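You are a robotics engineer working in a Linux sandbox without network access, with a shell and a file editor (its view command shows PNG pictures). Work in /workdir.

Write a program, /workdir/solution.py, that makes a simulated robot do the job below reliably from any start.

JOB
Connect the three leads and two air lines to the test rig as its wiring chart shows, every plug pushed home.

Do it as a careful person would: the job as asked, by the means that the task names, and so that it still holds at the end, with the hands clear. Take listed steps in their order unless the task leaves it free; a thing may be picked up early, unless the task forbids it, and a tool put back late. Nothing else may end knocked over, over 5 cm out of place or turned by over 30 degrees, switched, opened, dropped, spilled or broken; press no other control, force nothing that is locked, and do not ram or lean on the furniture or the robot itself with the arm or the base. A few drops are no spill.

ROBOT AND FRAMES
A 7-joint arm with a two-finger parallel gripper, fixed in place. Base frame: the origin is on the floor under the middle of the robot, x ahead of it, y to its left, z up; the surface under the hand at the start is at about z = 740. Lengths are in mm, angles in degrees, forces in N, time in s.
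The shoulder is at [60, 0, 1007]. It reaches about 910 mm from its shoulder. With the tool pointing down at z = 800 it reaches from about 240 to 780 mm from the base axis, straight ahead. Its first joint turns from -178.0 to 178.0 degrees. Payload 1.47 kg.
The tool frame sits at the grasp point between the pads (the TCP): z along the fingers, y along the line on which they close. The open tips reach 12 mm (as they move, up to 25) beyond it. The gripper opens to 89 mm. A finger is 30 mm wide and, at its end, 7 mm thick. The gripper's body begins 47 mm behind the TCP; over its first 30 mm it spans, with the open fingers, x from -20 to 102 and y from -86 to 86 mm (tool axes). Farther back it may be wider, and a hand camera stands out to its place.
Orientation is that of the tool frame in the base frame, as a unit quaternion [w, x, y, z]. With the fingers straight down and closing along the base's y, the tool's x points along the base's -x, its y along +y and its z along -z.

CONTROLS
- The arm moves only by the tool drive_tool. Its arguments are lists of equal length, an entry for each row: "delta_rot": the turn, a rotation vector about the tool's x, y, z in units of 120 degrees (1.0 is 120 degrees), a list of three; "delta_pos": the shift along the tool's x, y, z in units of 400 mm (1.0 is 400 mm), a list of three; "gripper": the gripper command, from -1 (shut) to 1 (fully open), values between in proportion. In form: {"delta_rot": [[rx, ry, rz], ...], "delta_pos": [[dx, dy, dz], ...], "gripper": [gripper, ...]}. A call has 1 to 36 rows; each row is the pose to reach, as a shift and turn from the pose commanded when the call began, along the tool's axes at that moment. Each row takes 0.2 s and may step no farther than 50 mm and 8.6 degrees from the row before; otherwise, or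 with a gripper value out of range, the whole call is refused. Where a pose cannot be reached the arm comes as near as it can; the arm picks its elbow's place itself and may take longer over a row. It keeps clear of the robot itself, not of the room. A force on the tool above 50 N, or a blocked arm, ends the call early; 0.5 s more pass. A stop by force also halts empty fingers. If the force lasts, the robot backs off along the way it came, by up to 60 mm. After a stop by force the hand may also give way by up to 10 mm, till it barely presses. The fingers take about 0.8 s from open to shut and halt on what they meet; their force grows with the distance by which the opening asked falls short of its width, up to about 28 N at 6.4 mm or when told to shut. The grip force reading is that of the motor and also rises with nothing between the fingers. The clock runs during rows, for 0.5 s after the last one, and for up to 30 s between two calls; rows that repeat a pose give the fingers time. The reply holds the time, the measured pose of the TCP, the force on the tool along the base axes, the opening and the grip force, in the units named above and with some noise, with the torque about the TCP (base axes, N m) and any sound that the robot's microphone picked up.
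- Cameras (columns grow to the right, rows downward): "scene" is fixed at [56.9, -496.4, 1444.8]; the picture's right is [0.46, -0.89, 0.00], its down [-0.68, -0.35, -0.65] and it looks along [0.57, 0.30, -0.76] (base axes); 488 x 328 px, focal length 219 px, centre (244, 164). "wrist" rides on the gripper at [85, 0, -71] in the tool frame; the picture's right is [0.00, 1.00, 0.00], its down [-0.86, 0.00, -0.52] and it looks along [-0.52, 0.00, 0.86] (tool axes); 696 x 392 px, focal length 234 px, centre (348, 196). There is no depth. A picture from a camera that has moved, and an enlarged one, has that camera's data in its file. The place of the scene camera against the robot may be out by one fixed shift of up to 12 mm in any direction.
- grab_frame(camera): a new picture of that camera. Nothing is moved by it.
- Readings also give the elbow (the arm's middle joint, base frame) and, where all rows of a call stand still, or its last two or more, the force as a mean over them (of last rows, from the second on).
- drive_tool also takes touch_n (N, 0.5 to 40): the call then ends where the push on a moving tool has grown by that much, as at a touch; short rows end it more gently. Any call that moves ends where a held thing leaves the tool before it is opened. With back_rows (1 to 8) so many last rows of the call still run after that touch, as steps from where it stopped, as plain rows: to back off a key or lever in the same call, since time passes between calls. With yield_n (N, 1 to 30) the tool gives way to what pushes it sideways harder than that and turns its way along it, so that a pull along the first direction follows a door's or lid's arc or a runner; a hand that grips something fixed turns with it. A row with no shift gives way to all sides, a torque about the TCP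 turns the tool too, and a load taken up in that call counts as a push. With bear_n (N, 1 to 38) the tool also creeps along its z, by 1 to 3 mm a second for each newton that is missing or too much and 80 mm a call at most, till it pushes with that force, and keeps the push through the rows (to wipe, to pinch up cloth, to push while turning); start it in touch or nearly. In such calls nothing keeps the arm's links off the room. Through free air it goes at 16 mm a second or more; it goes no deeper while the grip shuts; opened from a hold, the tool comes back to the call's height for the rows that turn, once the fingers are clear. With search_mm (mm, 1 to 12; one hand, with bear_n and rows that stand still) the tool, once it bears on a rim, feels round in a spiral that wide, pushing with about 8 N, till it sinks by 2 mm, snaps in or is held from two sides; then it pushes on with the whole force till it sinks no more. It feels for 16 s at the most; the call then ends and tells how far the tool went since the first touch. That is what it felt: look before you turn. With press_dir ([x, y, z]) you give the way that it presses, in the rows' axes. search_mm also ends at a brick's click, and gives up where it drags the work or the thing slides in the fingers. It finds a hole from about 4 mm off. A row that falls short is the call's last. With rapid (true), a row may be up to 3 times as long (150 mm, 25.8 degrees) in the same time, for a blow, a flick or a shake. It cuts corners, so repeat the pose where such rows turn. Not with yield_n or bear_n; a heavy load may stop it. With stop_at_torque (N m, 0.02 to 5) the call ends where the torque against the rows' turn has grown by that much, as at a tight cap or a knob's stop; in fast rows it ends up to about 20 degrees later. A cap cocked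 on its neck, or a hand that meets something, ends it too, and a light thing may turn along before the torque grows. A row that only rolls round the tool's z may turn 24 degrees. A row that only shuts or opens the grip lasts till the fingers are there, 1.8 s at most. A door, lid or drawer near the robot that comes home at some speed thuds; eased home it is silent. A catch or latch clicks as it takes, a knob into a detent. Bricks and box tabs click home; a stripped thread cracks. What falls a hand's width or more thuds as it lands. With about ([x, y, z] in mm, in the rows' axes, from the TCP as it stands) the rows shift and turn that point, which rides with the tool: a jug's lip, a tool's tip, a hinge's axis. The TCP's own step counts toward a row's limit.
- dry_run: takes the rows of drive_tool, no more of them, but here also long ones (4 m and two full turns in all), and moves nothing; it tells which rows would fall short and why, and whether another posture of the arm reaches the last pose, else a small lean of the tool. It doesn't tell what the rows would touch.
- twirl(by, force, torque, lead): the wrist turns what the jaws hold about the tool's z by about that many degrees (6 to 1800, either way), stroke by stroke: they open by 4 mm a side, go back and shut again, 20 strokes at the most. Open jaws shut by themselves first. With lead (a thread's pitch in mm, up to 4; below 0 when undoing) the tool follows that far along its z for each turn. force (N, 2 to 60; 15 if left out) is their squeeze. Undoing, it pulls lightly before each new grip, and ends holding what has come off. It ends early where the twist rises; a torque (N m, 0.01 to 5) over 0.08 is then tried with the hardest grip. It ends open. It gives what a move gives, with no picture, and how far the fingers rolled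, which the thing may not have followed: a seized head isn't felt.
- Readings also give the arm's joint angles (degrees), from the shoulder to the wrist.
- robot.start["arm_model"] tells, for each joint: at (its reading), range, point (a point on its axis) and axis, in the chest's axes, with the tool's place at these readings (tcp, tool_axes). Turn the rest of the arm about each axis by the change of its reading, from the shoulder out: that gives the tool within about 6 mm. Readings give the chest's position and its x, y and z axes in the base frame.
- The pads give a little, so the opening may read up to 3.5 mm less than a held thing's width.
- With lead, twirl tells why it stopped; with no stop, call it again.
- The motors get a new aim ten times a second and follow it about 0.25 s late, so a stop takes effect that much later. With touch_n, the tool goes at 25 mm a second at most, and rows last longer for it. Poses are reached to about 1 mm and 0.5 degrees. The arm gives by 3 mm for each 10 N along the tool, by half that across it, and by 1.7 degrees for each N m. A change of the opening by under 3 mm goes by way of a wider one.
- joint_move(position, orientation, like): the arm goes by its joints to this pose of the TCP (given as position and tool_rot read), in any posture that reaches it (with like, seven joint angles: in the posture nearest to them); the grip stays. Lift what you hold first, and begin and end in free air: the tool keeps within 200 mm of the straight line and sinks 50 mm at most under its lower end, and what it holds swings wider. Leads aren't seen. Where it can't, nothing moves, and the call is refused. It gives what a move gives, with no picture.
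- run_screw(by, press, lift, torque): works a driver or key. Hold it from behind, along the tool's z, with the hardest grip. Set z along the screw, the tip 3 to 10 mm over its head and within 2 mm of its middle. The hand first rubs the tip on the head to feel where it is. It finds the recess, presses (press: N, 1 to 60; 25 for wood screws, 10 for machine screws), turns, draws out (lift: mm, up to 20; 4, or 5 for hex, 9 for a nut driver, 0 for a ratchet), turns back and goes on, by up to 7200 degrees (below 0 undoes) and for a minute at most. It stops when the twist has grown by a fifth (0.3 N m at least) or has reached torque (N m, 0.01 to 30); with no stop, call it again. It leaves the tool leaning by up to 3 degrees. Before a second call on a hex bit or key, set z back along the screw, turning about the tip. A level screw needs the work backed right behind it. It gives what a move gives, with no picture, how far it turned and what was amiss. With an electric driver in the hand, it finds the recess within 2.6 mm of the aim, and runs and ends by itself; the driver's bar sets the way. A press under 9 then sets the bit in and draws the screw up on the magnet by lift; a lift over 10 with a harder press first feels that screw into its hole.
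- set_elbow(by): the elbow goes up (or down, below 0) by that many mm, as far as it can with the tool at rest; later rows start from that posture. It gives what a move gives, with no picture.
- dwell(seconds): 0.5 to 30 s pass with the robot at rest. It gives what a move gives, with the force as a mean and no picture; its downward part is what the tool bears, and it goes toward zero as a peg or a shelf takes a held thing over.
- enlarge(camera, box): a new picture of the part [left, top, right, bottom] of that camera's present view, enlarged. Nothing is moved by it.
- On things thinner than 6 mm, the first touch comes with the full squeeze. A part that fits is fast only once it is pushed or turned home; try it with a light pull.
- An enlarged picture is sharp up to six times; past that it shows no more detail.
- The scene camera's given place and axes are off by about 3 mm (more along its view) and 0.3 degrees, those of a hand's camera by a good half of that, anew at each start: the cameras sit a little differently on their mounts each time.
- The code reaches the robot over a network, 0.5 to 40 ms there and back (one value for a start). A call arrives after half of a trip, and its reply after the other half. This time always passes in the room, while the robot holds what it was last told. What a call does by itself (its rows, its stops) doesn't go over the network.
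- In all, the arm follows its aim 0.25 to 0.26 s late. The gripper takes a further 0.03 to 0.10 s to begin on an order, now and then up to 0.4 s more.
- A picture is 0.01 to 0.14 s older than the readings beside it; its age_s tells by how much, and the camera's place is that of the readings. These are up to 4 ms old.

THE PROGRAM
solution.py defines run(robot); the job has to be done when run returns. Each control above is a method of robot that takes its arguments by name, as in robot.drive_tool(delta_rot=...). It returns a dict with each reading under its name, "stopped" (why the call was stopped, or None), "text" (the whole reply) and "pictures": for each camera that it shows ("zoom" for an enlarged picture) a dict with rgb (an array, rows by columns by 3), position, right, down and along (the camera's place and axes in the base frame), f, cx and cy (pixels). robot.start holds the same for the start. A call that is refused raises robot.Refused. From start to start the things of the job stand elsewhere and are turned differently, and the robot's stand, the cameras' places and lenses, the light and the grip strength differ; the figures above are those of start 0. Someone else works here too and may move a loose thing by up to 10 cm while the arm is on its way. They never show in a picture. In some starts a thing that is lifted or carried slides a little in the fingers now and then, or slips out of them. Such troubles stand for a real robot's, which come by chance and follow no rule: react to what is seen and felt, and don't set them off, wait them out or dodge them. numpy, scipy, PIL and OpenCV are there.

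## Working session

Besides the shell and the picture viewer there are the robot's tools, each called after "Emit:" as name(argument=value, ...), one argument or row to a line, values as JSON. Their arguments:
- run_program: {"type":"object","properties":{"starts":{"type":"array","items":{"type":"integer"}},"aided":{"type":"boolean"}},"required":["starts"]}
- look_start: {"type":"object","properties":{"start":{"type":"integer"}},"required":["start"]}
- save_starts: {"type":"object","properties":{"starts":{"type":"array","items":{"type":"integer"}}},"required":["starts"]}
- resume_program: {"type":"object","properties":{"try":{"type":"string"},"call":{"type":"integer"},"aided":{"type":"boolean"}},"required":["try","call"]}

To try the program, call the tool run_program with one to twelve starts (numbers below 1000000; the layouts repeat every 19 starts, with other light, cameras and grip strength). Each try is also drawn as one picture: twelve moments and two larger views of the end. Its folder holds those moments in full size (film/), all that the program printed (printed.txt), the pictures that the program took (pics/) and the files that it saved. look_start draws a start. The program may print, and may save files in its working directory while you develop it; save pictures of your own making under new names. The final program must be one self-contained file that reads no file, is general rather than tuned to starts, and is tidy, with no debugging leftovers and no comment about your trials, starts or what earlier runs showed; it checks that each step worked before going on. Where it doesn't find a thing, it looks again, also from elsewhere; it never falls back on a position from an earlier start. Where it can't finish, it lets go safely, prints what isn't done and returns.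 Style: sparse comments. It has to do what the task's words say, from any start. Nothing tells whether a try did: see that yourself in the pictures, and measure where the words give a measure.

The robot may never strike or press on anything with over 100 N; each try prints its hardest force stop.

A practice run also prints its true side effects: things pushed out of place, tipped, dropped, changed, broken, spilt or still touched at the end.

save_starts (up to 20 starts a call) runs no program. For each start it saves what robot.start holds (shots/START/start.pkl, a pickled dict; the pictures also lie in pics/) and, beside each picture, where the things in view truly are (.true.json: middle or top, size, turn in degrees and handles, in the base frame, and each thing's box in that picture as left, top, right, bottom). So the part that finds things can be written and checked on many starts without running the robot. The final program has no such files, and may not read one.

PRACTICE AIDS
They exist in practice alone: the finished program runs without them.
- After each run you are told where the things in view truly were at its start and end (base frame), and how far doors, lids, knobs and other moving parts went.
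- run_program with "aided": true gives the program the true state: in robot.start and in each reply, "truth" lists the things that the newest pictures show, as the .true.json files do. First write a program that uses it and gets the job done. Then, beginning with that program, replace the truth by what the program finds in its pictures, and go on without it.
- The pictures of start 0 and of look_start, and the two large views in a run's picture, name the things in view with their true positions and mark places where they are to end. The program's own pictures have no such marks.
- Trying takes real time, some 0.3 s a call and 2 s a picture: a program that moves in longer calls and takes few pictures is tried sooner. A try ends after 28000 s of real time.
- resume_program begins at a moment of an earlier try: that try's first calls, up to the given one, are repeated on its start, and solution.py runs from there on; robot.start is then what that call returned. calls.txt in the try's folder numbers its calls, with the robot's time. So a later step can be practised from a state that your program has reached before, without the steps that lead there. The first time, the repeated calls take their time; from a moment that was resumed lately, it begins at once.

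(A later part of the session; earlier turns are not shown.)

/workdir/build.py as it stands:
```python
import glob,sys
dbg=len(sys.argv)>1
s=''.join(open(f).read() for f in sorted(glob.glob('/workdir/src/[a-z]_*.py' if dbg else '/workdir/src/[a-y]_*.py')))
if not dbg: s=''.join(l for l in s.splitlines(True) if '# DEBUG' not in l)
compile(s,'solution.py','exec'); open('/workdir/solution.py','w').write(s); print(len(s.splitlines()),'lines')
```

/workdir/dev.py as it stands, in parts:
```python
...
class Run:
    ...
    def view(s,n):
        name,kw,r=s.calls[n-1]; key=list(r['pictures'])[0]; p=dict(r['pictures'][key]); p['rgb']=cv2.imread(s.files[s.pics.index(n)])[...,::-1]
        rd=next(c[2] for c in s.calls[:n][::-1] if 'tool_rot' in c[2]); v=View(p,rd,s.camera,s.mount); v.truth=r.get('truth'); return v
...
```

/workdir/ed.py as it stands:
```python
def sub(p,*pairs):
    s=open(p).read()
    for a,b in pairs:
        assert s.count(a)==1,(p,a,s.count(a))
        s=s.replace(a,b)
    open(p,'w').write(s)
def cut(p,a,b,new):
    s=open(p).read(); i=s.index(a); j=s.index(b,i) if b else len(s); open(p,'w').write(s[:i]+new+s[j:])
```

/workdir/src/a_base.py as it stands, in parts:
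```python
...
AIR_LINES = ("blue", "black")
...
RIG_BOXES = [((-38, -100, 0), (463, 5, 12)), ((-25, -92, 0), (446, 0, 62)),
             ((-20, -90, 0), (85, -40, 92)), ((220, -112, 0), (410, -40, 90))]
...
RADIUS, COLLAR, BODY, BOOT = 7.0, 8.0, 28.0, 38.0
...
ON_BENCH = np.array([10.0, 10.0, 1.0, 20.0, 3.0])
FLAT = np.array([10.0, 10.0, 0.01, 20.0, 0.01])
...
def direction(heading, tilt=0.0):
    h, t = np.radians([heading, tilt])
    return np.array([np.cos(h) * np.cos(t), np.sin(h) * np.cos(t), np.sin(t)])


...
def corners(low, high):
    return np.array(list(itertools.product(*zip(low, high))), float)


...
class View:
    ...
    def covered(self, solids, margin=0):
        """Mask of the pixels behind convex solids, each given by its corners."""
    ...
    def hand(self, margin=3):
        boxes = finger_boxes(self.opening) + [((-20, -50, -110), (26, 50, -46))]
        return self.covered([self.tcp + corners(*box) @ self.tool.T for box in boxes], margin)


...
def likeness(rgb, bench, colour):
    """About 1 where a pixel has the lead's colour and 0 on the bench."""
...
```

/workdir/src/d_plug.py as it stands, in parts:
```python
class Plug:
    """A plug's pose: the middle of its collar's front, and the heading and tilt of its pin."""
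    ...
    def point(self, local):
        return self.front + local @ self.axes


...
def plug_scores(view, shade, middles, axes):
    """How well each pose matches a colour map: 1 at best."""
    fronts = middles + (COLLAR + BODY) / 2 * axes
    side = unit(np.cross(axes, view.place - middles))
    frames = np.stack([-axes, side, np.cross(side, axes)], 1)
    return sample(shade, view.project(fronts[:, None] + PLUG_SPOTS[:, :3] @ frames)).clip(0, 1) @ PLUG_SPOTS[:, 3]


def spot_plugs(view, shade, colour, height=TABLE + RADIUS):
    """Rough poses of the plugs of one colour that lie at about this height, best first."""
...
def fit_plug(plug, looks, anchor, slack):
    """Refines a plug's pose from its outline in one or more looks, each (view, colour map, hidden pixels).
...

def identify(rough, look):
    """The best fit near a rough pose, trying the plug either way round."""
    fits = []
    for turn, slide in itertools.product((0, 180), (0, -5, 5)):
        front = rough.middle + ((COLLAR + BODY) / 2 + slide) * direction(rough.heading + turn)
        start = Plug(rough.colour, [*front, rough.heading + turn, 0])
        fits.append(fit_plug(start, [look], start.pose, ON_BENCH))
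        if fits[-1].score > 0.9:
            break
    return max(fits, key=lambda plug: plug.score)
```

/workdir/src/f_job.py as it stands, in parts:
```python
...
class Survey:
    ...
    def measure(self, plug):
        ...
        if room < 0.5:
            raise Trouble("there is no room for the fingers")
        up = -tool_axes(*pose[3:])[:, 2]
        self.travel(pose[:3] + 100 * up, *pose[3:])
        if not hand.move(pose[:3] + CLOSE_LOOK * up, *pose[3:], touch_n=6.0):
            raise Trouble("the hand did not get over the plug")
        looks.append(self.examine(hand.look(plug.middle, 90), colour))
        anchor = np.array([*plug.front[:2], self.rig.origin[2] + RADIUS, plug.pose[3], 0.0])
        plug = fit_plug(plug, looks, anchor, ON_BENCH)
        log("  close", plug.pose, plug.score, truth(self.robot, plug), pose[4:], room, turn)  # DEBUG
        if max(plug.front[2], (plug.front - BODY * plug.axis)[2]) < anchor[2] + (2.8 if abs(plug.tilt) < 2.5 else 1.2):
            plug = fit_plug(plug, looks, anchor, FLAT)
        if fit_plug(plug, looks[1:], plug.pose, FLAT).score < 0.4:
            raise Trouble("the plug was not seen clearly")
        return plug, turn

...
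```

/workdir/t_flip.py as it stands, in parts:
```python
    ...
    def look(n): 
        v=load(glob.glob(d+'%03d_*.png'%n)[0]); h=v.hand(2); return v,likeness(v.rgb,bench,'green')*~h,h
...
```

```bash
cd /workdir && cp -r src src_v1 && python - <<'E'
from ed import *
cut('src/d_plug.py','def identify(rough, look):',None,'''def identify(rough, look):
    """The best fit near a rough pose, trying the plug either way round, flat or with its tail held up by the cable."""
    fits = []
    for turn, (slide, tilt) in itertools.product((0, 180), ((0, 0), (-5, 0), (5, 0), (0, -15))):
        front = rough.middle + ((COLLAR + BODY) / 2 + slide) * direction(rough.heading + turn)
        start = Plug(rough.colour, [*front, rough.heading + turn, tilt])
        fits.append(fit_plug(start, [look], start.pose, ON_BENCH))
        if fits[-1].score > 0.9:
            break
    # The outline alone is much the same from either end; the colours of collar and cable tell them apart.
    patterns = plug_scores(*look[:2], np.array([plug.middle for plug in fits]), np.array([plug.axis for plug in fits]))
    return fits[np.argmax(patterns + [plug.score - 0.008 * abs(plug.tilt) for plug in fits])]
''')
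sub('src/f_job.py',('''        plug = fit_plug(plug, looks, anchor, ON_BENCH)
''','''        plug = fit_plug(plug, looks, np.array([*anchor[:4], plug.tilt]), ON_BENCH)
'''))
E
diff <(cat src_v1/[a-y]_*.py) <(cat src/[a-y]_*.py)
cat > t_flip3.py <<'E'
from dev import *
import re,os,sys
from multiprocessing import Pool
cv2.setNumThreads(1)
def work(name):
    R=Run(name); out=[]; colour=None
    for l in open(R.d+'/log.txt'):
        w=l.split()
        if len(w)>2 and w[1]=='plug': colour=w[2]
        if len(w)>2 and w[1]=='hover': n0=int(w[0])
        if len(w)>2 and w[1]=='close':
            n=int(w[0]); x=[float(a) for a in re.findall(r'-?\d+\.\d*',l)]; old=Plug(colour,x[:5],x[5]); Ls=[]
            for k in (n0,n):
                v=R.view(k); h=v.hand(2)|v.covered([R.rig.point(corners(*b)) for b in RIG_BOXES],1); Ls.append((v,likeness(v.rgb,R.bench,colour)*~h,h))
            T=v.truth; T=T['things'] if isinstance(T,dict) else T
            T=[t for t in T or [] if t['name']==colour+' plug']
            if not T: continue
            t=min(T,key=lambda t:np.linalg.norm(t['centre']-old.middle))
            if np.linalg.norm(t['centre']-old.middle)>20: continue
            near=[p for p in spot_plugs(*Ls[0][:2],colour) if np.linalg.norm(p.middle-old.middle)<30]
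            plug=first=identify(min(near,key=lambda p:np.linalg.norm(p.middle-old.middle)-40*p.score),Ls[0])
            anchor=np.array([*plug.front[:2],R.rig.origin[2]+RADIUS,plug.pose[3],0.0])
            plug=fit_plug(plug,Ls,np.array([*anchor[:4],plug.tilt]),ON_BENCH)
            if max(plug.front[2],(plug.front-BODY*plug.axis)[2])<anchor[2]+(2.8 if abs(plug.tilt)<2.5 else 1.2): plug=fit_plug(plug,Ls,anchor,FLAT)
            err=lambda p:np.linalg.norm(p.front-(14 if colour in AIR_LINES else 12)*p.axis-t['centre'])
            out.append((name,n,colour,t['tilt']-90,old.tilt,first.tilt,plug.tilt,err(old),err(plug),old.score,fit_plug(plug,Ls[1:],plug.pose,FLAT).score))
    return out
names=[os.path.basename(d) for d in sorted(glob.glob('runs/01[5-7]_start*')) if os.path.exists(d+'/calls.pkl')]
with Pool(2) as p: res=sum(p.map(work,names,1),[])
A=np.array([r[3:] for r in res]); print(len(A),'err old/new pct',np.percentile(A[:,4],(50,95,100)),np.percentile(A[:,5],(50,95,100)),'tilt err',np.percentile(abs(A[:,1]-A[:,0]),(50,95,100)),np.percentile(abs(A[:,3]-A[:,0]),(50,95,100)),'min score',A[:,7].min())
for r in res:
    if abs(r[3])>5 or abs(r[6]-r[4])>2 or abs(r[5])>6 or r[8]>2: print(*r[:3],np.array(r[3:]))
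E
time OMP_NUM_THREADS=1 OPENBLAS_NUM_THREADS=1 python t_flip3.py
```

```text
544c544
<     """The best fit near a rough pose, trying the plug either way round."""
---
>     """The best fit near a rough pose, trying the plug either way round, flat or with its tail held up by the cable."""
546c546
<     for turn, slide in itertools.product((0, 180), (0, -5, 5)):
---
>     for turn, (slide, tilt) in itertools.product((0, 180), ((0, 0), (-5, 0), (5, 0), (0, -15))):
548c548
<         start = Plug(rough.colour, [*front, rough.heading + turn, 0])
---
>         start = Plug(rough.colour, [*front, rough.heading + turn, tilt])
552c552,554
<     return max(fits, key=lambda plug: plug.score)
---
>     # The outline alone is much the same from either end; the colours of collar and cable tell them apart.
>     patterns = plug_scores(*look[:2], np.array([plug.middle for plug in fits]), np.array([plug.axis for plug in fits]))
>     return fits[np.argmax(patterns + [plug.score - 0.008 * abs(plug.tilt) for plug in fits])]
1005c1007
<         plug = fit_plug(plug, looks, anchor, ON_BENCH)
---
>         plug = fit_plug(plug, looks, np.array([*anchor[:4], plug.tilt]), ON_BENCH)
358 err old/new pct [ 0.79  1.78 13.89] [0.6  1.18 4.86] tilt err [ 0.4   1.73 17.2 ] [0. 2. 8.] min score 0.7419354838709677
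015_start191 155 yellow [4.   2.1  0.15 0.   0.63 1.04 0.93 1.  ]
015_start191 211 yellow [-7.   -5.9  -3.79 -6.38  0.49  0.6   0.96  0.98]
015_start191 252 orange [0.   2.1  0.6  0.   0.59 0.18 0.95 1.  ]
015_start201 150 yellow [ 0.   -2.2  -0.66 -2.37  2.96  3.08  1.    1.  ]
015_start203 145 green [-22.   -12.8  -19.83 -21.56   0.81   0.94   0.74   1.  ]
016_start306 129 green [-6.   -4.3  -2.71 -5.17  0.93  0.79  0.77  0.88]
016_start306 663 green [-7.   -4.3  -3.56 -6.42  1.12  1.19  0.8   0.86]
016_start306 678 green [-7.   -5.5  -4.48 -6.39  1.94  1.59  0.85  0.83]
016_start308 124 green [8.   4.3  3.6  4.9  1.47 1.27 0.85 0.93]
016_start310 122 green [8.   4.6  4.34 5.15 1.11 0.93 0.88 0.95]
016_start310 373 orange [-7.   -6.8  -6.61 -7.97  0.88  0.75  0.96  0.95]
016_start310 391 orange [-18.   -14.4  -17.   -17.85   2.38   1.96   1.     0.98]
016_start310 615 orange [-9.   -8.4  -5.98 -9.16  0.55  0.65  0.97  1.  ]
016_start315 78 green [-6.   -4.1  -3.28 -4.79  0.72  0.79  0.87  0.9 ]
016_start315 489 orange [4.   2.6  2.5  0.   0.59 1.18 0.95 0.92]
016_start315 508 orange [7.   4.6  4.62 5.33 1.78 1.63 0.92 0.97]
016_start317 318 orange [-2.   -2.   -1.46 -0.    4.81  4.86  0.53  0.93]
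016_start317 333 orange [-3.   -2.7  -2.62 -0.    0.31  0.41  0.98  0.98]
016_start317 439 black [-3.   -2.1  -2.21 -0.    1.01  1.32  0.97  0.97]
016_start317 484 black [-3.   -3.   -2.72 -0.    0.88  1.32  0.98  0.98]
017_start305 137 yellow [8.   4.3  5.06 5.56 0.87 0.68 0.93 1.  ]
017_start305 273 green [-6.   -6.   -4.99 -6.51  0.78  0.51  0.97  0.97]
017_start305 437 orange [-21.    -3.8  -19.32 -19.05  13.89   0.62   0.47   0.93]
017_start306 126 green [8.   5.7  5.57 0.   2.83 3.02 0.92 0.74]
017_start307 516 blue [-9.   -7.1  -5.5  -8.07  1.02  1.06  0.97  0.97]
017_start317 338 orange [-6.   -5.6  -5.02 -6.47  0.94  0.61  0.99  0.98]
017_start317 384 orange [8.   4.3  4.07 5.05 1.68 1.37 0.9  0.95]
real	0m53.165s
user	1m37.839s
sys	0m5.140s
```

```bash
cd /workdir && sed -e 's/plug=fit_plug(plug,Ls,np.array(\[\*anchor\[:4\],plug.tilt\]),ON_BENCH)/plug=fit_plug(plug,Ls,anchor,ON_BENCH)/' t_flip3.py > t_flip4.py && diff t_flip3.py t_flip4.py; OMP_NUM_THREADS=1 OPENBLAS_NUM_THREADS=1 python t_flip4.py; grep -n -A9 "^126   close" runs/017_start306/log.txt | cut -c1-200
```

```text
23c23
<             plug=fit_plug(plug,Ls,np.array([*anchor[:4],plug.tilt]),ON_BENCH)
---
>             plug=fit_plug(plug,Ls,anchor,ON_BENCH)
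358 err old/new pct [ 0.79  1.78 13.89] [0.61 1.2  4.9 ] tilt err [ 0.4   1.73 17.2 ] [ 0.    2.28 11.25] min score 0.7419354838709677
015_start191 155 yellow [4.   2.1  0.15 0.   0.63 1.09 0.93 1.  ]
015_start191 211 yellow [-7.   -5.9  -3.79 -6.09  0.49  0.6   0.96  0.98]
015_start191 252 orange [0.   2.1  0.6  0.   0.59 0.16 0.95 1.  ]
015_start201 150 yellow [ 0.   -2.2  -0.66 -2.41  2.96  3.11  1.    1.  ]
015_start203 145 green [-22.   -12.8  -19.83 -13.2    0.81   0.66   0.74   0.81]
016_start306 129 green [-6.   -4.3  -2.71 -4.11  0.93  0.85  0.77  0.88]
016_start306 663 green [-7.   -4.3  -3.56 -5.02  1.12  1.    0.8   0.87]
016_start306 678 green [-7.   -5.5  -4.48 -5.43  1.94  1.66  0.85  0.86]
016_start308 124 green [8.   4.3  3.6  4.4  1.47 1.52 0.85 0.85]
016_start310 122 green [8.   4.6  4.34 4.63 1.11 1.03 0.88 0.95]
016_start310 373 orange [-7.   -6.8  -6.61 -6.78  0.88  0.99  0.96  0.95]
016_start310 391 orange [-18.   -14.4  -17.   -14.4    2.38   2.39   1.     0.98]
016_start310 615 orange [-9.   -8.4  -5.98 -8.34  0.55  0.66  0.97  1.  ]
016_start315 78 green [-6.   -4.1  -3.28 -3.75  0.72  0.84  0.87  0.89]
016_start315 489 orange [4.   2.6  2.5  0.   0.59 1.16 0.95 0.9 ]
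016_start315 508 orange [7.   4.6  4.62 4.4  1.78 1.98 0.92 0.97]
016_start317 318 orange [-2.   -2.   -1.46 -0.    4.81  4.9   0.53  0.93]
016_start317 333 orange [-3.   -2.7  -2.62 -0.    0.31  0.4   0.98  0.98]
016_start317 439 black [-3.   -2.1  -2.21 -0.    1.01  1.32  0.97  0.97]
016_start317 454 black [-3.   -2.3  -2.39 -0.    0.65  1.32  0.98  0.98]
016_start317 484 black [-3.   -3.   -2.72 -0.    0.88  1.32  0.98  0.95]
017_start305 137 yellow [8.   4.3  5.06 4.34 0.87 1.03 0.93 1.  ]
017_start305 273 green [-6.   -6.   -4.99 -5.99  0.78  0.58  0.97  0.97]
017_start305 437 orange [-21.    -3.8  -19.32  -9.75  13.89   1.47   0.47   0.77]
017_start306 126 green [8.   5.7  5.57 0.   2.83 2.99 0.92 0.74]
017_start307 516 blue [-9.   -7.1  -5.5  -6.89  1.02  1.1   0.97  0.97]
017_start317 338 orange [-6.   -5.6  -5.02 -5.8   0.94  0.67  0.99  0.98]
017_start317 384 orange [8.   4.3  4.07 4.42 1.68 1.58 0.9  0.97]
31:126   close [377.4 -22.3 748.  -61.1   5.7] 0.92 (TRUE [ 1.4 -1.2  2.2] 174.05 98) [0. 0.] 50.62 180
32-128   gripped 13.50 [-20.8   0.  -19.4 180.    0.1]
33-130   held 0.73 [ 0.7  0.1 -0.1] [-0.2  5.3] 0.78 (TRUE [-1.9  0.   1.8] 174.26 98) 13.50
34-139   held 1.15 [-0.3  0.3 -0.8] [-0.6  1.4] 0.80 (TRUE [-2.4  0.3  0.4] 178.22 93) 13.50
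35-144   push 5.98 [ 3.9 -0.1 -4. ] (stopped in row 6: the force on the tool changed by as much as was asked; the commanded pose now lies on the row's line, as far along as the tool got)
36-145   press 0.00 () 1.88 [-12.8   2.    3.8] (mean force: [-12.84, 2.02, 3.77] heard: snap)
37-157    socket HUB 3 -0.15 -0.52 [-0.1  0.4] 1.00 (TRUE [ 0.5 -0.1 -0.2] 179.02 91)
38-159 lead yellow {'orange': np.float64(232.46423796451938), 'yellow': np.float64(159.17960832882727)}
39-163   option yellow [-115.4  -47.9    6.8] -104.00 0.71 0.45 1.00
40-163   option yellow [-127.4    6.1    6.8] -104.00 0.70 0.21 -1.00
```

```bash
cd /workdir && python build.py && cp solution.py final_v2.py && grep -c -i "debug\|truth" solution.py; sed -n 540,560p solution.py
```

```text
1423 lines
0
    return plug


def identify(rough, look):
    """The best fit near a rough pose, trying the plug either way round, flat or with its tail held up by the cable."""
    fits = []
    for turn, (slide, tilt) in itertools.product((0, 180), ((0, 0), (-5, 0), (5, 0), (0, -15))):
        front = rough.middle + ((COLLAR + BODY) / 2 + slide) * direction(rough.heading + turn)
        start = Plug(rough.colour, [*front, rough.heading + turn, tilt])
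        fits.append(fit_plug(start, [look], start.pose, ON_BENCH))
        if fits[-1].score > 0.9:
            break
    # The outline alone is much the same from either end; the colours of collar and cable tell them apart.
    patterns = plug_scores(*look[:2], np.array([plug.middle for plug in fits]), np.array([plug.axis for plug in fits]))
    return fits[np.argmax(patterns + [plug.score - 0.008 * abs(plug.tilt) for plug in fits])]


class Ground:
    """Places on the bench, with their distance from whatever a picture shows to be in the way."""
    STEP = 2.0
```

Emit:
run_program(
  starts=[1001,2000,2001,2002,2003,2004,2005,2006,2007,2008,2009,2010],
)

```text
start 1001: the program ran to its end; ended at 867 s after 534 calls; force stops 0; side effects: none; picture: runs/020_start1001/film.png
truly, at the start (base frame, mm): green lead middle [460.0, 299.0, 744.0]; green plug middle [388.0, 223.0, 747.0], turned 152.0 degrees; green plug middle [438.0, 197.0, 747.0], turned 153.0 degrees; yellow lead middle [516.0, 297.0, 744.0]; yellow plug middle [490.0, 196.0, 747.0], turned -180.0 degrees; yellow plug middle [544.0, 197.0, 747.0], turned -179.0 degrees; orange lead middle [668.0, 340.0, 743.0]; orange plug middle [624.0, 247.0, 747.0], turned 170.0 degrees; orange plug middle [678.0, 237.0, 747.0], turned 170.0 degrees; black air line middle [531.0, -488.0, 743.0]; black plug middle [493.0, -394.0, 747.0], turned 6.0 degrees; black plug middle [548.0, -388.0, 747.0], turned 6.0 degrees; blue air line middle [615.0, -527.0, 743.0]; blue plug middle [633.0, -427.0, 747.0], turned -26.0 degrees; blue plug middle [683.0, -451.0, 747.0], turned -26.0 degrees
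truly, at the end (base frame, mm): green lead middle [452.0, -11.0, 758.0]; green plug middle [546.0, -81.0, 776.0], turned -90.0 degrees; green plug middle [546.0, 52.0, 776.0], turned -90.0 degrees; yellow lead middle [454.0, 32.0, 757.0]; yellow plug middle [546.0, -41.0, 776.0], turned -90.0 degrees; yellow plug middle [546.0, 111.0, 776.0], turned -90.0 degrees; orange lead middle [453.0, -71.0, 764.0]; orange plug middle [546.0, -1.0, 776.0], turned -90.0 degrees; orange plug middle [546.0, -132.0, 775.0], turned 90.0 degrees; black air line middle [450.0, -264.0, 758.0]; black plug middle [544.0, -225.0, 776.0], turned -90.0 degrees; black plug middle [544.0, -314.0, 776.0], turned -90.0 degrees; blue air line middle [449.0, -227.0, 758.0]; blue plug middle [544.0, -185.0, 776.0], turned -90.0 degrees; blue plug middle [544.0, -274.0, 776.0], turned -90.0 degrees
All ten plugs are home.

start 2000: the program ran to its end; ended at 914 s after 573 calls; force stops 0; side effects: none; picture: runs/020_start2000/film.png
truly, at the start (base frame, mm): green lead middle [433.0, 348.0, 745.0]; green plug middle [380.0, 258.0, 747.0], turned 165.0 degrees; green plug middle [433.0, 244.0, 747.0], turned 168.0 degrees; yellow lead middle [480.0, 328.0, 743.0]; yellow plug middle [491.0, 225.0, 747.0], turned -158.0 degrees; yellow plug middle [542.0, 245.0, 747.0], turned -158.0 degrees; orange lead middle [641.0, 398.0, 743.0]; orange plug middle [606.0, 300.0, 747.0], turned 176.0 degrees; orange plug middle [661.0, 296.0, 747.0], turned 176.0 degrees; black air line middle [419.0, -470.0, 743.0]; black plug middle [456.0, -375.0, 747.0], turned -37.0 degrees; black plug middle [500.0, -408.0, 747.0], turned -37.0 degrees; blue air line middle [672.0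, -428.0, 743.0]; blue plug middle [634.0, -333.0, 747.0], turned 6.0 degrees; blue plug middle [689.0, -328.0, 747.0], turned 6.0 degrees; wiring chart middle [827.0, 63.0, 873.0], turned -102.0 degrees
truly, at the end (base frame, mm): green lead middle [402.0, 42.0, 760.0]; green plug middle [496.0, -31.0, 776.0], turned -89.0 degrees; green plug middle [496.0, 102.0, 776.0], turned -90.0 degrees; yellow lead middle [407.0, 90.0, 764.0]; yellow plug middle [496.0, 161.0, 776.0], turned 89.0 degrees; yellow plug middle [496.0, 9.0, 776.0], turned -90.0 degrees; orange lead middle [405.0, -21.0, 767.0]; orange plug middle [496.0, 49.0, 776.0], turned -90.0 degrees; orange plug middle [496.0, -82.0, 776.0], turned 91.0 degrees; black air line middle [407.0, -229.0, 766.0]; black plug middle [494.0, -264.0, 776.0], turned 88.0 degrees; black plug middle [494.0, -175.0, 776.0], turned -90.0 degrees; blue air line middle [399.0, -176.0, 760.0]; blue plug middle [494.0, -135.0, 776.0], turned -90.0 degrees; blue plug middle [494.0, -224.0, 776.0], turned -90.0 degrees
All ten plugs are home.

start 2001: the program ran to its end; ended at 805 s after 508 calls; force stops 0; side effects: none; picture: runs/020_start2001/film.png
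truly, at the start (base frame, mm): green lead middle [297.0, 135.0, 743.0]; green plug middle [303.0, 31.0, 747.0], turned -161.0 degrees; green plug middle [355.0, 48.0, 747.0], turned -161.0 degrees; yellow lead middle [393.0, 237.0, 743.0]; yellow plug middle [399.0, 133.0, 747.0], turned -161.0 degrees; yellow plug middle [451.0, 150.0, 747.0], turned -161.0 degrees; orange lead middle [624.0, 160.0, 743.0]; orange plug middle [656.0, 62.0, 747.0], turned -146.0 degrees; orange plug middle [702.0, 92.0, 747.0], turned -146.0 degrees; black air line middle [369.0, -406.0, 743.0]; black plug middle [308.0, -325.0, 747.0], turned 21.0 degrees; black plug middle [360.0, -305.0, 747.0], turned 21.0 degrees; blue air line middle [482.0, -531.0, 743.0]; blue plug middle [483.0, -429.0, 747.0], turned -16.0 degrees; blue plug middle [536.0, -444.0, 747.0], turned -16.0 degrees; wiring chart middle [782.0, -240.0, 873.0], turned -88.0 degrees
truly, at the end (base frame, mm): green lead middle [357.0, -69.0, 764.0]; green plug middle [446.0, 2.0, 776.0], turned -90.0 degrees; green plug middle [446.0, -131.0, 776.0], turned 90.0 degrees; yellow lead middle [353.0, -25.0, 774.0]; yellow plug middle [446.0, -91.0, 776.0], turned -90.0 degrees; yellow plug middle [446.0, 61.0, 776.0], turned -90.0 degrees; orange lead middle [352.0, -102.0, 775.0]; orange plug middle [446.0, -182.0, 776.0], turned -90.0 degrees; orange plug middle [446.0, -51.0, 776.0], turned -90.0 degrees; black air line middle [350.0, -313.0, 758.0]; black plug middle [444.0, -275.0, 776.0], turned -90.0 degrees; black plug middle [444.0, -364.0, 776.0], turned -90.0 degrees; blue air line middle [350.0, -285.0, 767.0]; blue plug middle [444.0, -324.0, 776.0], turned 90.0 degrees; blue plug middle [444.0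, -235.0, 776.0], turned -90.0 degrees
All ten plugs are home.

start 2002: the program ran to its end; ended at 808 s after 525 calls; force stops 0; side effects: none; picture: runs/020_start2002/film.png
truly, at the start (base frame, mm): green lead middle [371.0, 324.0, 743.0]; green plug middle [326.0, 230.0, 747.0], turned 170.0 degrees; green plug middle [380.0, 221.0, 747.0], turned 170.0 degrees; yellow lead middle [400.0, 230.0, 743.0]; yellow plug middle [359.0, 130.0, 747.0], turned -164.0 degrees; yellow plug middle [412.0, 146.0, 747.0], turned -164.0 degrees; orange lead middle [615.0, 291.0, 743.0]; orange plug middle [630.0, 188.0, 747.0], turned 173.0 degrees; black air line middle [359.0, -323.0, 743.0]; black plug middle [329.0, -226.0, 747.0], turned 1.0 degrees; black plug middle [384.0, -225.0, 747.0], turned 1.0 degrees; blue air line middle [459.0, -454.0, 743.0]; blue plug middle [415.0, -362.0, 747.0], turned 10.0 degrees; blue plug middle [470.0, -353.0, 747.0], turned 10.0 degrees
truly, at the end (base frame, mm): green lead middle [352.0, 40.0, 758.0]; green plug middle [446.0, -31.0, 776.0], turned -90.0 degrees; green plug middle [446.0, 102.0, 776.0], turned -90.0 degrees; yellow lead middle [362.0, 90.0, 756.0]; yellow plug middle [446.0, 161.0, 776.0], turned -90.0 degrees; yellow plug middle [446.0, 9.0, 776.0], turned 90.0 degrees; orange lead middle [352.0, -13.0, 758.0]; orange plug middle [446.0, -82.0, 776.0], turned -90.0 degrees; orange plug middle [446.0, 49.0, 776.0], turned -90.0 degrees; black air line middle [350.0, -212.0, 759.0]; black plug middle [444.0, -175.0, 776.0], turned -90.0 degrees; black plug middle [444.0, -264.0, 776.0], turned -90.0 degrees; blue air line middle [349.0, -178.0, 758.0]; blue plug middle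 [444.0, -135.0, 776.0], turned -90.0 degrees; blue plug middle [444.0, -224.0, 776.0], turned -90.0 degrees
All ten plugs are home.

start 2003: the program ran to its end; ended at 894 s after 539 calls; force stops 0; side effects: none; picture: runs/020_start2003/film.png
truly, at the start (base frame, mm): green lead middle [311.0, 304.0, 743.0]; green plug middle [347.0, 206.0, 747.0], turned -144.0 degrees; green plug middle [392.0, 239.0, 747.0], turned -144.0 degrees; yellow lead middle [588.0, 229.0, 743.0]; yellow plug middle [578.0, 165.0, 747.0], turned 148.0 degrees; yellow plug middle [624.0, 136.0, 747.0], turned 148.0 degrees; orange lead middle [623.0, 378.0, 743.0]; orange plug middle [582.0, 283.0, 747.0], turned 172.0 degrees; orange plug middle [636.0, 275.0, 747.0], turned 172.0 degrees; black air line middle [443.0, -340.0, 743.0]; black plug middle [368.0, -274.0, 747.0], turned 36.0 degrees; black plug middle [412.0, -242.0, 747.0], turned 36.0 degrees; blue air line middle [530.0, -438.0, 743.0]; blue plug middle [495.0, -343.0, 747.0], turned 5.0 degrees; blue plug middle [550.0, -338.0, 747.0], turned 5.0 degrees
truly, at the end (base frame, mm): green lead middle [358.0, 51.0, 763.0]; green plug middle [446.0, -31.0, 776.0], turned -91.0 degrees; green plug middle [446.0, 102.0, 776.0], turned -93.0 degrees; yellow lead middle [355.0, 78.0, 769.0]; yellow plug middle [446.0, 161.0, 776.0], turned 90.0 degrees; yellow plug middle [446.0, 9.0, 776.0], turned -90.0 degrees; orange lead middle [350.0, -15.0, 766.0]; orange plug middle [446.0, -82.0, 776.0], turned -90.0 degrees; orange plug middle [446.0, 49.0, 776.0], turned -90.0 degrees; black air line middle [351.0, -209.0, 758.0]; black plug middle [444.0, -175.0, 776.0], turned -90.0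 degrees; black plug middle [444.0, -264.0, 776.0], turned -90.0 degrees; blue air line middle [351.0, -185.0, 767.0]; blue plug middle [444.0, -224.0, 776.0], turned 89.0 degrees; blue plug middle [444.0, -135.0, 776.0], turned -90.0 degrees
All ten plugs are home.

start 2004: the program ran to its end; ended at 838 s after 521 calls; force stops 0; side effects: none; picture: runs/020_start2004/film.png
truly, at the start (base frame, mm): green lead middle [492.0, 375.0, 743.0]; green plug middle [450.0, 279.0, 747.0], turned 172.0 degrees; green plug middle [505.0, 271.0, 747.0], turned 172.0 degrees; yellow lead middle [546.0, 224.0, 747.0]; yellow plug middle [495.0, 147.0, 747.0], turned 146.0 degrees; yellow plug middle [539.0, 116.0, 747.0], turned 147.0 degrees; orange lead middle [750.0, 343.0, 743.0]; orange plug middle [736.0, 240.0, 747.0], turned 157.0 degrees; black air line middle [416.0, -348.0, 743.0]; black plug middle [395.0, -249.0, 747.0], turned -4.0 degrees; black plug middle [450.0, -253.0, 747.0], turned -4.0 degrees; blue air line middle [514.0, -420.0, 743.0]; blue plug middle [501.0, -319.0, 747.0], turned -8.0 degrees; blue plug middle [555.0, -327.0, 747.0], turned -8.0 degrees
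truly, at the end (base frame, mm): green lead middle [454.0, 31.0, 766.0]; green plug middle [546.0, 102.0, 776.0], turned -90.0 degrees; green plug middle [546.0, -31.0, 776.0], turned 90.0 degrees; yellow lead middle [457.0, 69.0, 761.0]; yellow plug middle [546.0, 9.0, 776.0], turned -90.0 degrees; yellow plug middle [546.0, 161.0, 776.0], turned -90.0 degrees; orange lead middle [454.0, -21.0, 766.0]; orange plug middle [546.0, 49.0, 776.0], turned -90.0 degrees; orange plug middle [546.0, -82.0, 776.0], turned 90.0 degrees; black air line middle [450.0, -212.0, 758.0]; black plug middle [544.0, -175.0, 776.0], turned -90.0 degrees; black plug middle [544.0, -264.0, 776.0], turned -90.0 degrees; blue air line middle [449.0, -177.0, 759.0]; blue plug middle [543.0, -135.0, 777.0], turned -90.0 degrees; blue plug middle [544.0, -224.0, 776.0], turned -90.0 degrees; wiring chart middle [822.0, -110.0, 873.0], turned -98.0 degrees
All ten plugs are home.

start 2005: the program ran to its end; ended at 859 s after 523 calls; force stops 0; side effects: none; picture: runs/020_start2005/film.png
truly, at the start (base frame, mm): green lead middle [362.0, 351.0, 743.0]; green plug middle [307.0, 261.0, 747.0], turned 164.0 degrees; green plug middle [360.0, 246.0, 747.0], turned 164.0 degrees; yellow lead middle [482.0, 381.0, 744.0]; yellow plug middle [410.0, 316.0, 747.0], turned 150.0 degrees; yellow plug middle [456.0, 273.0, 747.0], turned 157.0 degrees; orange lead middle [523.0, 401.0, 744.0]; orange plug middle [555.0, 301.0, 747.0], turned -152.0 degrees; orange plug middle [599.0, 332.0, 747.0], turned -146.0 degrees; black air line middle [339.0, -311.0, 743.0]; blue air line middle [658.0, -399.0, 743.0]; blue plug middle [628.0, -301.0, 747.0], turned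 1.0 degrees; blue plug middle [683.0, -300.0, 747.0], turned 1.0 degrees
truly, at the end (base frame, mm): green lead middle [352.0, 92.0, 759.0]; green plug middle [446.0, 19.0, 776.0], turned -90.0 degrees; green plug middle [446.0, 152.0, 776.0], turned -90.0 degrees; yellow lead middle [354.0, 133.0, 761.0]; yellow plug middle [446.0, 59.0, 776.0], turned -90.0 degrees; yellow plug middle [446.0, 211.0, 776.0], turned -90.0 degrees; orange lead middle [352.0, 38.0, 758.0]; orange plug middle [446.0, -32.0, 776.0], turned -90.0 degrees; orange plug middle [446.0, 99.0, 776.0], turned -90.0 degrees; black air line middle [356.0, -180.0, 766.0]; black plug middle [444.0, -214.0, 776.0], turned 90.0 degrees; black plug middle [444.0, -125.0, 776.0], turned -90.0 degrees; blue air line middle [349.0, -133.0, 773.0]; blue plug middle [444.0, -174.0, 776.0], turned 90.0 degrees; blue plug middle [444.0, -85.0, 776.0], turned -90.0 degrees
All ten plugs are home.

start 2006: the program ran to its end; ended at 859 s after 512 calls; force stops 0; side effects: none; picture: runs/020_start2006/film.png
truly, at the start (base frame, mm): green lead middle [337.0, 202.0, 743.0]; green plug middle [332.0, 98.0, 747.0], turned -167.0 degrees; green plug middle [386.0, 110.0, 747.0], turned -167.0 degrees; yellow lead middle [450.0, 265.0, 743.0]; yellow plug middle [441.0, 161.0, 747.0], turned -169.0 degrees; yellow plug middle [495.0, 171.0, 747.0], turned -169.0 degrees; orange lead middle [670.0, 311.0, 743.0]; orange plug middle [655.0, 208.0, 747.0], turned -173.0 degrees; orange plug middle [710.0, 215.0, 747.0], turned -173.0 degrees; black air line middle [384.0, -382.0, 743.0]; black plug middle [362.0, -283.0, 747.0], turned -3.0 degrees; black plug middle [417.0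, -286.0, 747.0], turned -3.0 degrees; blue air line middle [452.0, -504.0, 743.0]
truly, at the end (base frame, mm): green lead middle [354.0, -19.0, 765.0]; green plug middle [446.0, 52.0, 776.0], turned -90.0 degrees; green plug middle [446.0, -81.0, 776.0], turned 91.0 degrees; yellow lead middle [357.0, 40.0, 765.0]; yellow plug middle [446.0, 111.0, 776.0], turned 89.0 degrees; yellow plug middle [446.0, -41.0, 776.0], turned -90.0 degrees; orange lead middle [355.0, -71.0, 767.0]; orange plug middle [446.0, -1.0, 776.0], turned -90.0 degrees; orange plug middle [446.0, -132.0, 776.0], turned 90.0 degrees; black air line middle [350.0, -263.0, 758.0]; black plug middle [444.0, -225.0, 776.0], turned -90.0 degrees; black plug middle [444.0, -314.0, 776.0], turned -90.0 degrees; blue air line middle [350.0, -235.0, 767.0]; blue plug middle [444.0, -274.0, 776.0], turned 90.0 degrees; blue plug middle [444.0, -185.0, 776.0], turned -90.0 degrees; wiring chart middle [730.0, -129.0, 873.0], turned -108.0 degrees
All ten plugs are home.

start 2007: the program ran to its end; ended at 867 s after 528 calls; force stops 0; side effects: none; picture: runs/020_start2007/film.png
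truly, at the start (base frame, mm): green lead middle [330.0, 303.0, 743.0]; green plug middle [288.0, 208.0, 747.0], turned 171.0 degrees; green plug middle [342.0, 199.0, 747.0], turned 171.0 degrees; yellow lead middle [422.0, 318.0, 743.0]; yellow plug middle [428.0, 214.0, 747.0], turned -161.0 degrees; yellow plug middle [480.0, 232.0, 747.0], turned -161.0 degrees; orange lead middle [520.0, 398.0, 743.0]; orange plug middle [474.0, 305.0, 747.0], turned 169.0 degrees; orange plug middle [527.0, 294.0, 747.0], turned 169.0 degrees; black air line middle [329.0, -363.0, 743.0]; black plug middle [298.0, -267.0, 747.0], turned 2.0 degrees; black plug middle [353.0, -264.0, 747.0], turned 2.0 degrees; blue air line middle [614.0, -423.0, 743.0]; blue plug middle [605.0, -322.0, 747.0], turned -11.0 degrees; blue plug middle [660.0, -332.0, 747.0], turned -11.0 degrees
truly, at the end (base frame, mm): green lead middle [357.0, 35.0, 765.0]; green plug middle [446.0, 102.0, 776.0], turned -90.0 degrees; green plug middle [446.0, -31.0, 776.0], turned 90.0 degrees; yellow lead middle [353.0, 77.0, 768.0]; yellow plug middle [446.0, 9.0, 776.0], turned -90.0 degrees; yellow plug middle [446.0, 161.0, 776.0], turned -90.0 degrees; orange lead middle [356.0, -21.0, 768.0]; orange plug middle [446.0, 49.0, 776.0], turned -90.0 degrees; orange plug middle [446.0, -82.0, 776.0], turned 92.0 degrees; black air line middle [351.0, -225.0, 768.0]; black plug middle [444.0, -264.0, 776.0], turned 90.0 degrees; black plug middle [444.0, -175.0, 776.0], turned -90.0 degrees; blue air line middle [360.0, -180.0, 786.0]; blue plug middle [444.0, -224.0, 776.0], turned -90.0 degrees; blue plug middle [444.0, -135.0, 776.0], turned -90.0 degrees
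All ten plugs are home.

start 2008: the program ran to its end; ended at 866 s after 532 calls; force stops 0; side effects: none; picture: runs/020_start2008/film.png
truly, at the start (base frame, mm): green lead middle [460.0, 299.0, 744.0]; green plug middle [388.0, 223.0, 747.0], turned 152.0 degrees; green plug middle [438.0, 197.0, 747.0], turned 153.0 degrees; yellow lead middle [516.0, 297.0, 744.0]; yellow plug middle [490.0, 196.0, 747.0], turned -180.0 degrees; yellow plug middle [544.0, 197.0, 747.0], turned -179.0 degrees; orange lead middle [668.0, 340.0, 743.0]; orange plug middle [624.0, 246.0, 747.0], turned 170.0 degrees; orange plug middle [678.0, 237.0, 747.0], turned 170.0 degrees; black air line middle [531.0, -488.0, 743.0]; black plug middle [493.0, -394.0, 747.0], turned 6.0 degrees; black plug middle [548.0, -388.0, 747.0], turned 6.0 degrees; blue air line middle [614.0, -527.0, 743.0]; blue plug middle [633.0, -427.0, 747.0], turned -26.0 degrees; blue plug middle [683.0, -451.0, 747.0], turned -26.0 degrees
truly, at the end (base frame, mm): green lead middle [454.0, -20.0, 766.0]; green plug middle [546.0, 52.0, 776.0], turned -90.0 degrees; green plug middle [546.0, -81.0, 776.0], turned 91.0 degrees; yellow lead middle [454.0, 32.0, 758.0]; yellow plug middle [546.0, -41.0, 776.0], turned -90.0 degrees; yellow plug middle [546.0, 111.0, 776.0], turned -90.0 degrees; orange lead middle [455.0, -72.0, 766.0]; orange plug middle [546.0, -1.0, 776.0], turned -90.0 degrees; orange plug middle [546.0, -132.0, 776.0], turned 90.0 degrees; black air line middle [450.0, -264.0, 758.0]; black plug middle [544.0, -225.0, 776.0], turned -90.0 degrees; black plug middle [544.0, -314.0, 776.0], turned -90.0 degrees; blue air line middle [449.0, -227.0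, 758.0]; blue plug middle [544.0, -185.0, 776.0], turned -90.0 degrees; blue plug middle [544.0, -274.0, 776.0], turned -90.0 degrees
All ten plugs are home.

start 2009: the program ran to its end; ended at 833 s after 518 calls; force stops 0; side effects: none; picture: runs/020_start2009/film.png
truly, at the start (base frame, mm): green lead middle [354.0, 334.0, 743.0]; green plug middle [344.0, 230.0, 747.0], turned -170.0 degrees; green plug middle [398.0, 239.0, 747.0], turned -170.0 degrees; yellow lead middle [519.0, 321.0, 743.0]; yellow plug middle [454.0, 240.0, 747.0], turned 157.0 degrees; yellow plug middle [505.0, 219.0, 747.0], turned 157.0 degrees; orange lead middle [716.0, 244.0, 743.0]; orange plug middle [651.0, 163.0, 747.0], turned 157.0 degrees; orange plug middle [702.0, 141.0, 747.0], turned 157.0 degrees; black air line middle [412.0, -384.0, 743.0]; black plug middle [431.0, -284.0, 747.0], turned -26.0 degrees; black plug middle [480.0, -308.0, 747.0], turned -26.0 degrees; blue air line middle [598.0, -465.0, 743.0]; blue plug middle [547.0, -376.0, 747.0], turned 14.0 degrees; blue plug middle [601.0, -363.0, 747.0], turned 14.0 degrees
truly, at the end (base frame, mm): green lead middle [402.0, 40.0, 758.0]; green plug middle [496.0, -31.0, 776.0], turned -90.0 degrees; green plug middle [496.0, 102.0, 776.0], turned -90.0 degrees; yellow lead middle [404.0, 84.0, 760.0]; yellow plug middle [496.0, 9.0, 776.0], turned -90.0 degrees; yellow plug middle [496.0, 161.0, 776.0], turned -90.0 degrees; orange lead middle [402.0, -13.0, 759.0]; orange plug middle [496.0, -82.0, 776.0], turned -90.0 degrees; orange plug middle [496.0, 49.0, 776.0], turned -90.0 degrees; black air line middle [400.0, -213.0, 758.0]; black plug middle [494.0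, -175.0, 776.0], turned -90.0 degrees; black plug middle [494.0, -264.0, 776.0], turned -90.0 degrees; blue air line middle [400.0, -186.0, 767.0]; blue plug middle [494.0, -224.0, 776.0], turned 89.0 degrees; blue plug middle [494.0, -135.0, 776.0], turned -90.0 degrees
All ten plugs are home.

start 2010: the program ran to its end; ended at 815 s after 513 calls; force stops 0; side effects: none; picture: runs/020_start2010/film.png
truly, at the start (base frame, mm): green lead middle [485.0, 163.0, 743.0]; green plug middle [432.0, 73.0, 747.0], turned 165.0 degrees; green plug middle [485.0, 59.0, 747.0], turned 165.0 degrees; yellow lead middle [545.0, 283.0, 744.0]; yellow plug middle [500.0, 189.0, 747.0], turned 170.0 degrees; yellow plug middle [554.0, 179.0, 747.0], turned 170.0 degrees; orange lead middle [600.0, 193.0, 743.0]; orange plug middle [620.0, 91.0, 747.0], turned -153.0 degrees; orange plug middle [669.0, 116.0, 747.0], turned -154.0 degrees; black air line middle [446.0, -508.0, 743.0]; black plug middle [453.0, -407.0, 747.0], turned -19.0 degrees; black plug middle [505.0, -425.0, 747.0], turned -19.0 degrees; blue air line middle [596.0, -597.0, 743.0]; blue plug middle [546.0, -508.0, 747.0], turned 14.0 degrees; blue plug middle [599.0, -495.0, 747.0], turned 14.0 degrees; wiring chart middle [731.0, -260.0, 873.0], turned -89.0 degrees
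truly, at the end (base frame, mm): green lead middle [402.0, -68.0, 757.0]; green plug middle [496.0, -131.0, 776.0], turned -90.0 degrees; green plug middle [496.0, 2.0, 776.0], turned -90.0 degrees; yellow lead middle [407.0, -10.0, 762.0]; yellow plug middle [496.0, 61.0, 776.0], turned 88.0 degrees; yellow plug middle [496.0, -91.0, 776.0], turned -90.0 degrees; orange lead middle [401.0, -116.0, 759.0]; orange plug middle [496.0, -182.0, 776.0], turned -90.0 degrees; orange plug middle [496.0, -51.0, 776.0], turned -90.0 degrees; black air line middle [400.0, -313.0, 758.0]; black plug middle [494.0, -275.0, 776.0], turned -90.0 degrees; black plug middle [494.0, -364.0, 776.0], turned -90.0 degrees; blue air line middle [399.0, -278.0, 758.0]; blue plug middle [494.0, -235.0, 776.0], turned -90.0 degrees; blue plug middle [494.0, -324.0, 776.0], turned -90.0 degrees; wiring chart middle [731.0, -260.0, 873.0], turned -89.0 degrees
All ten plugs are home.
```

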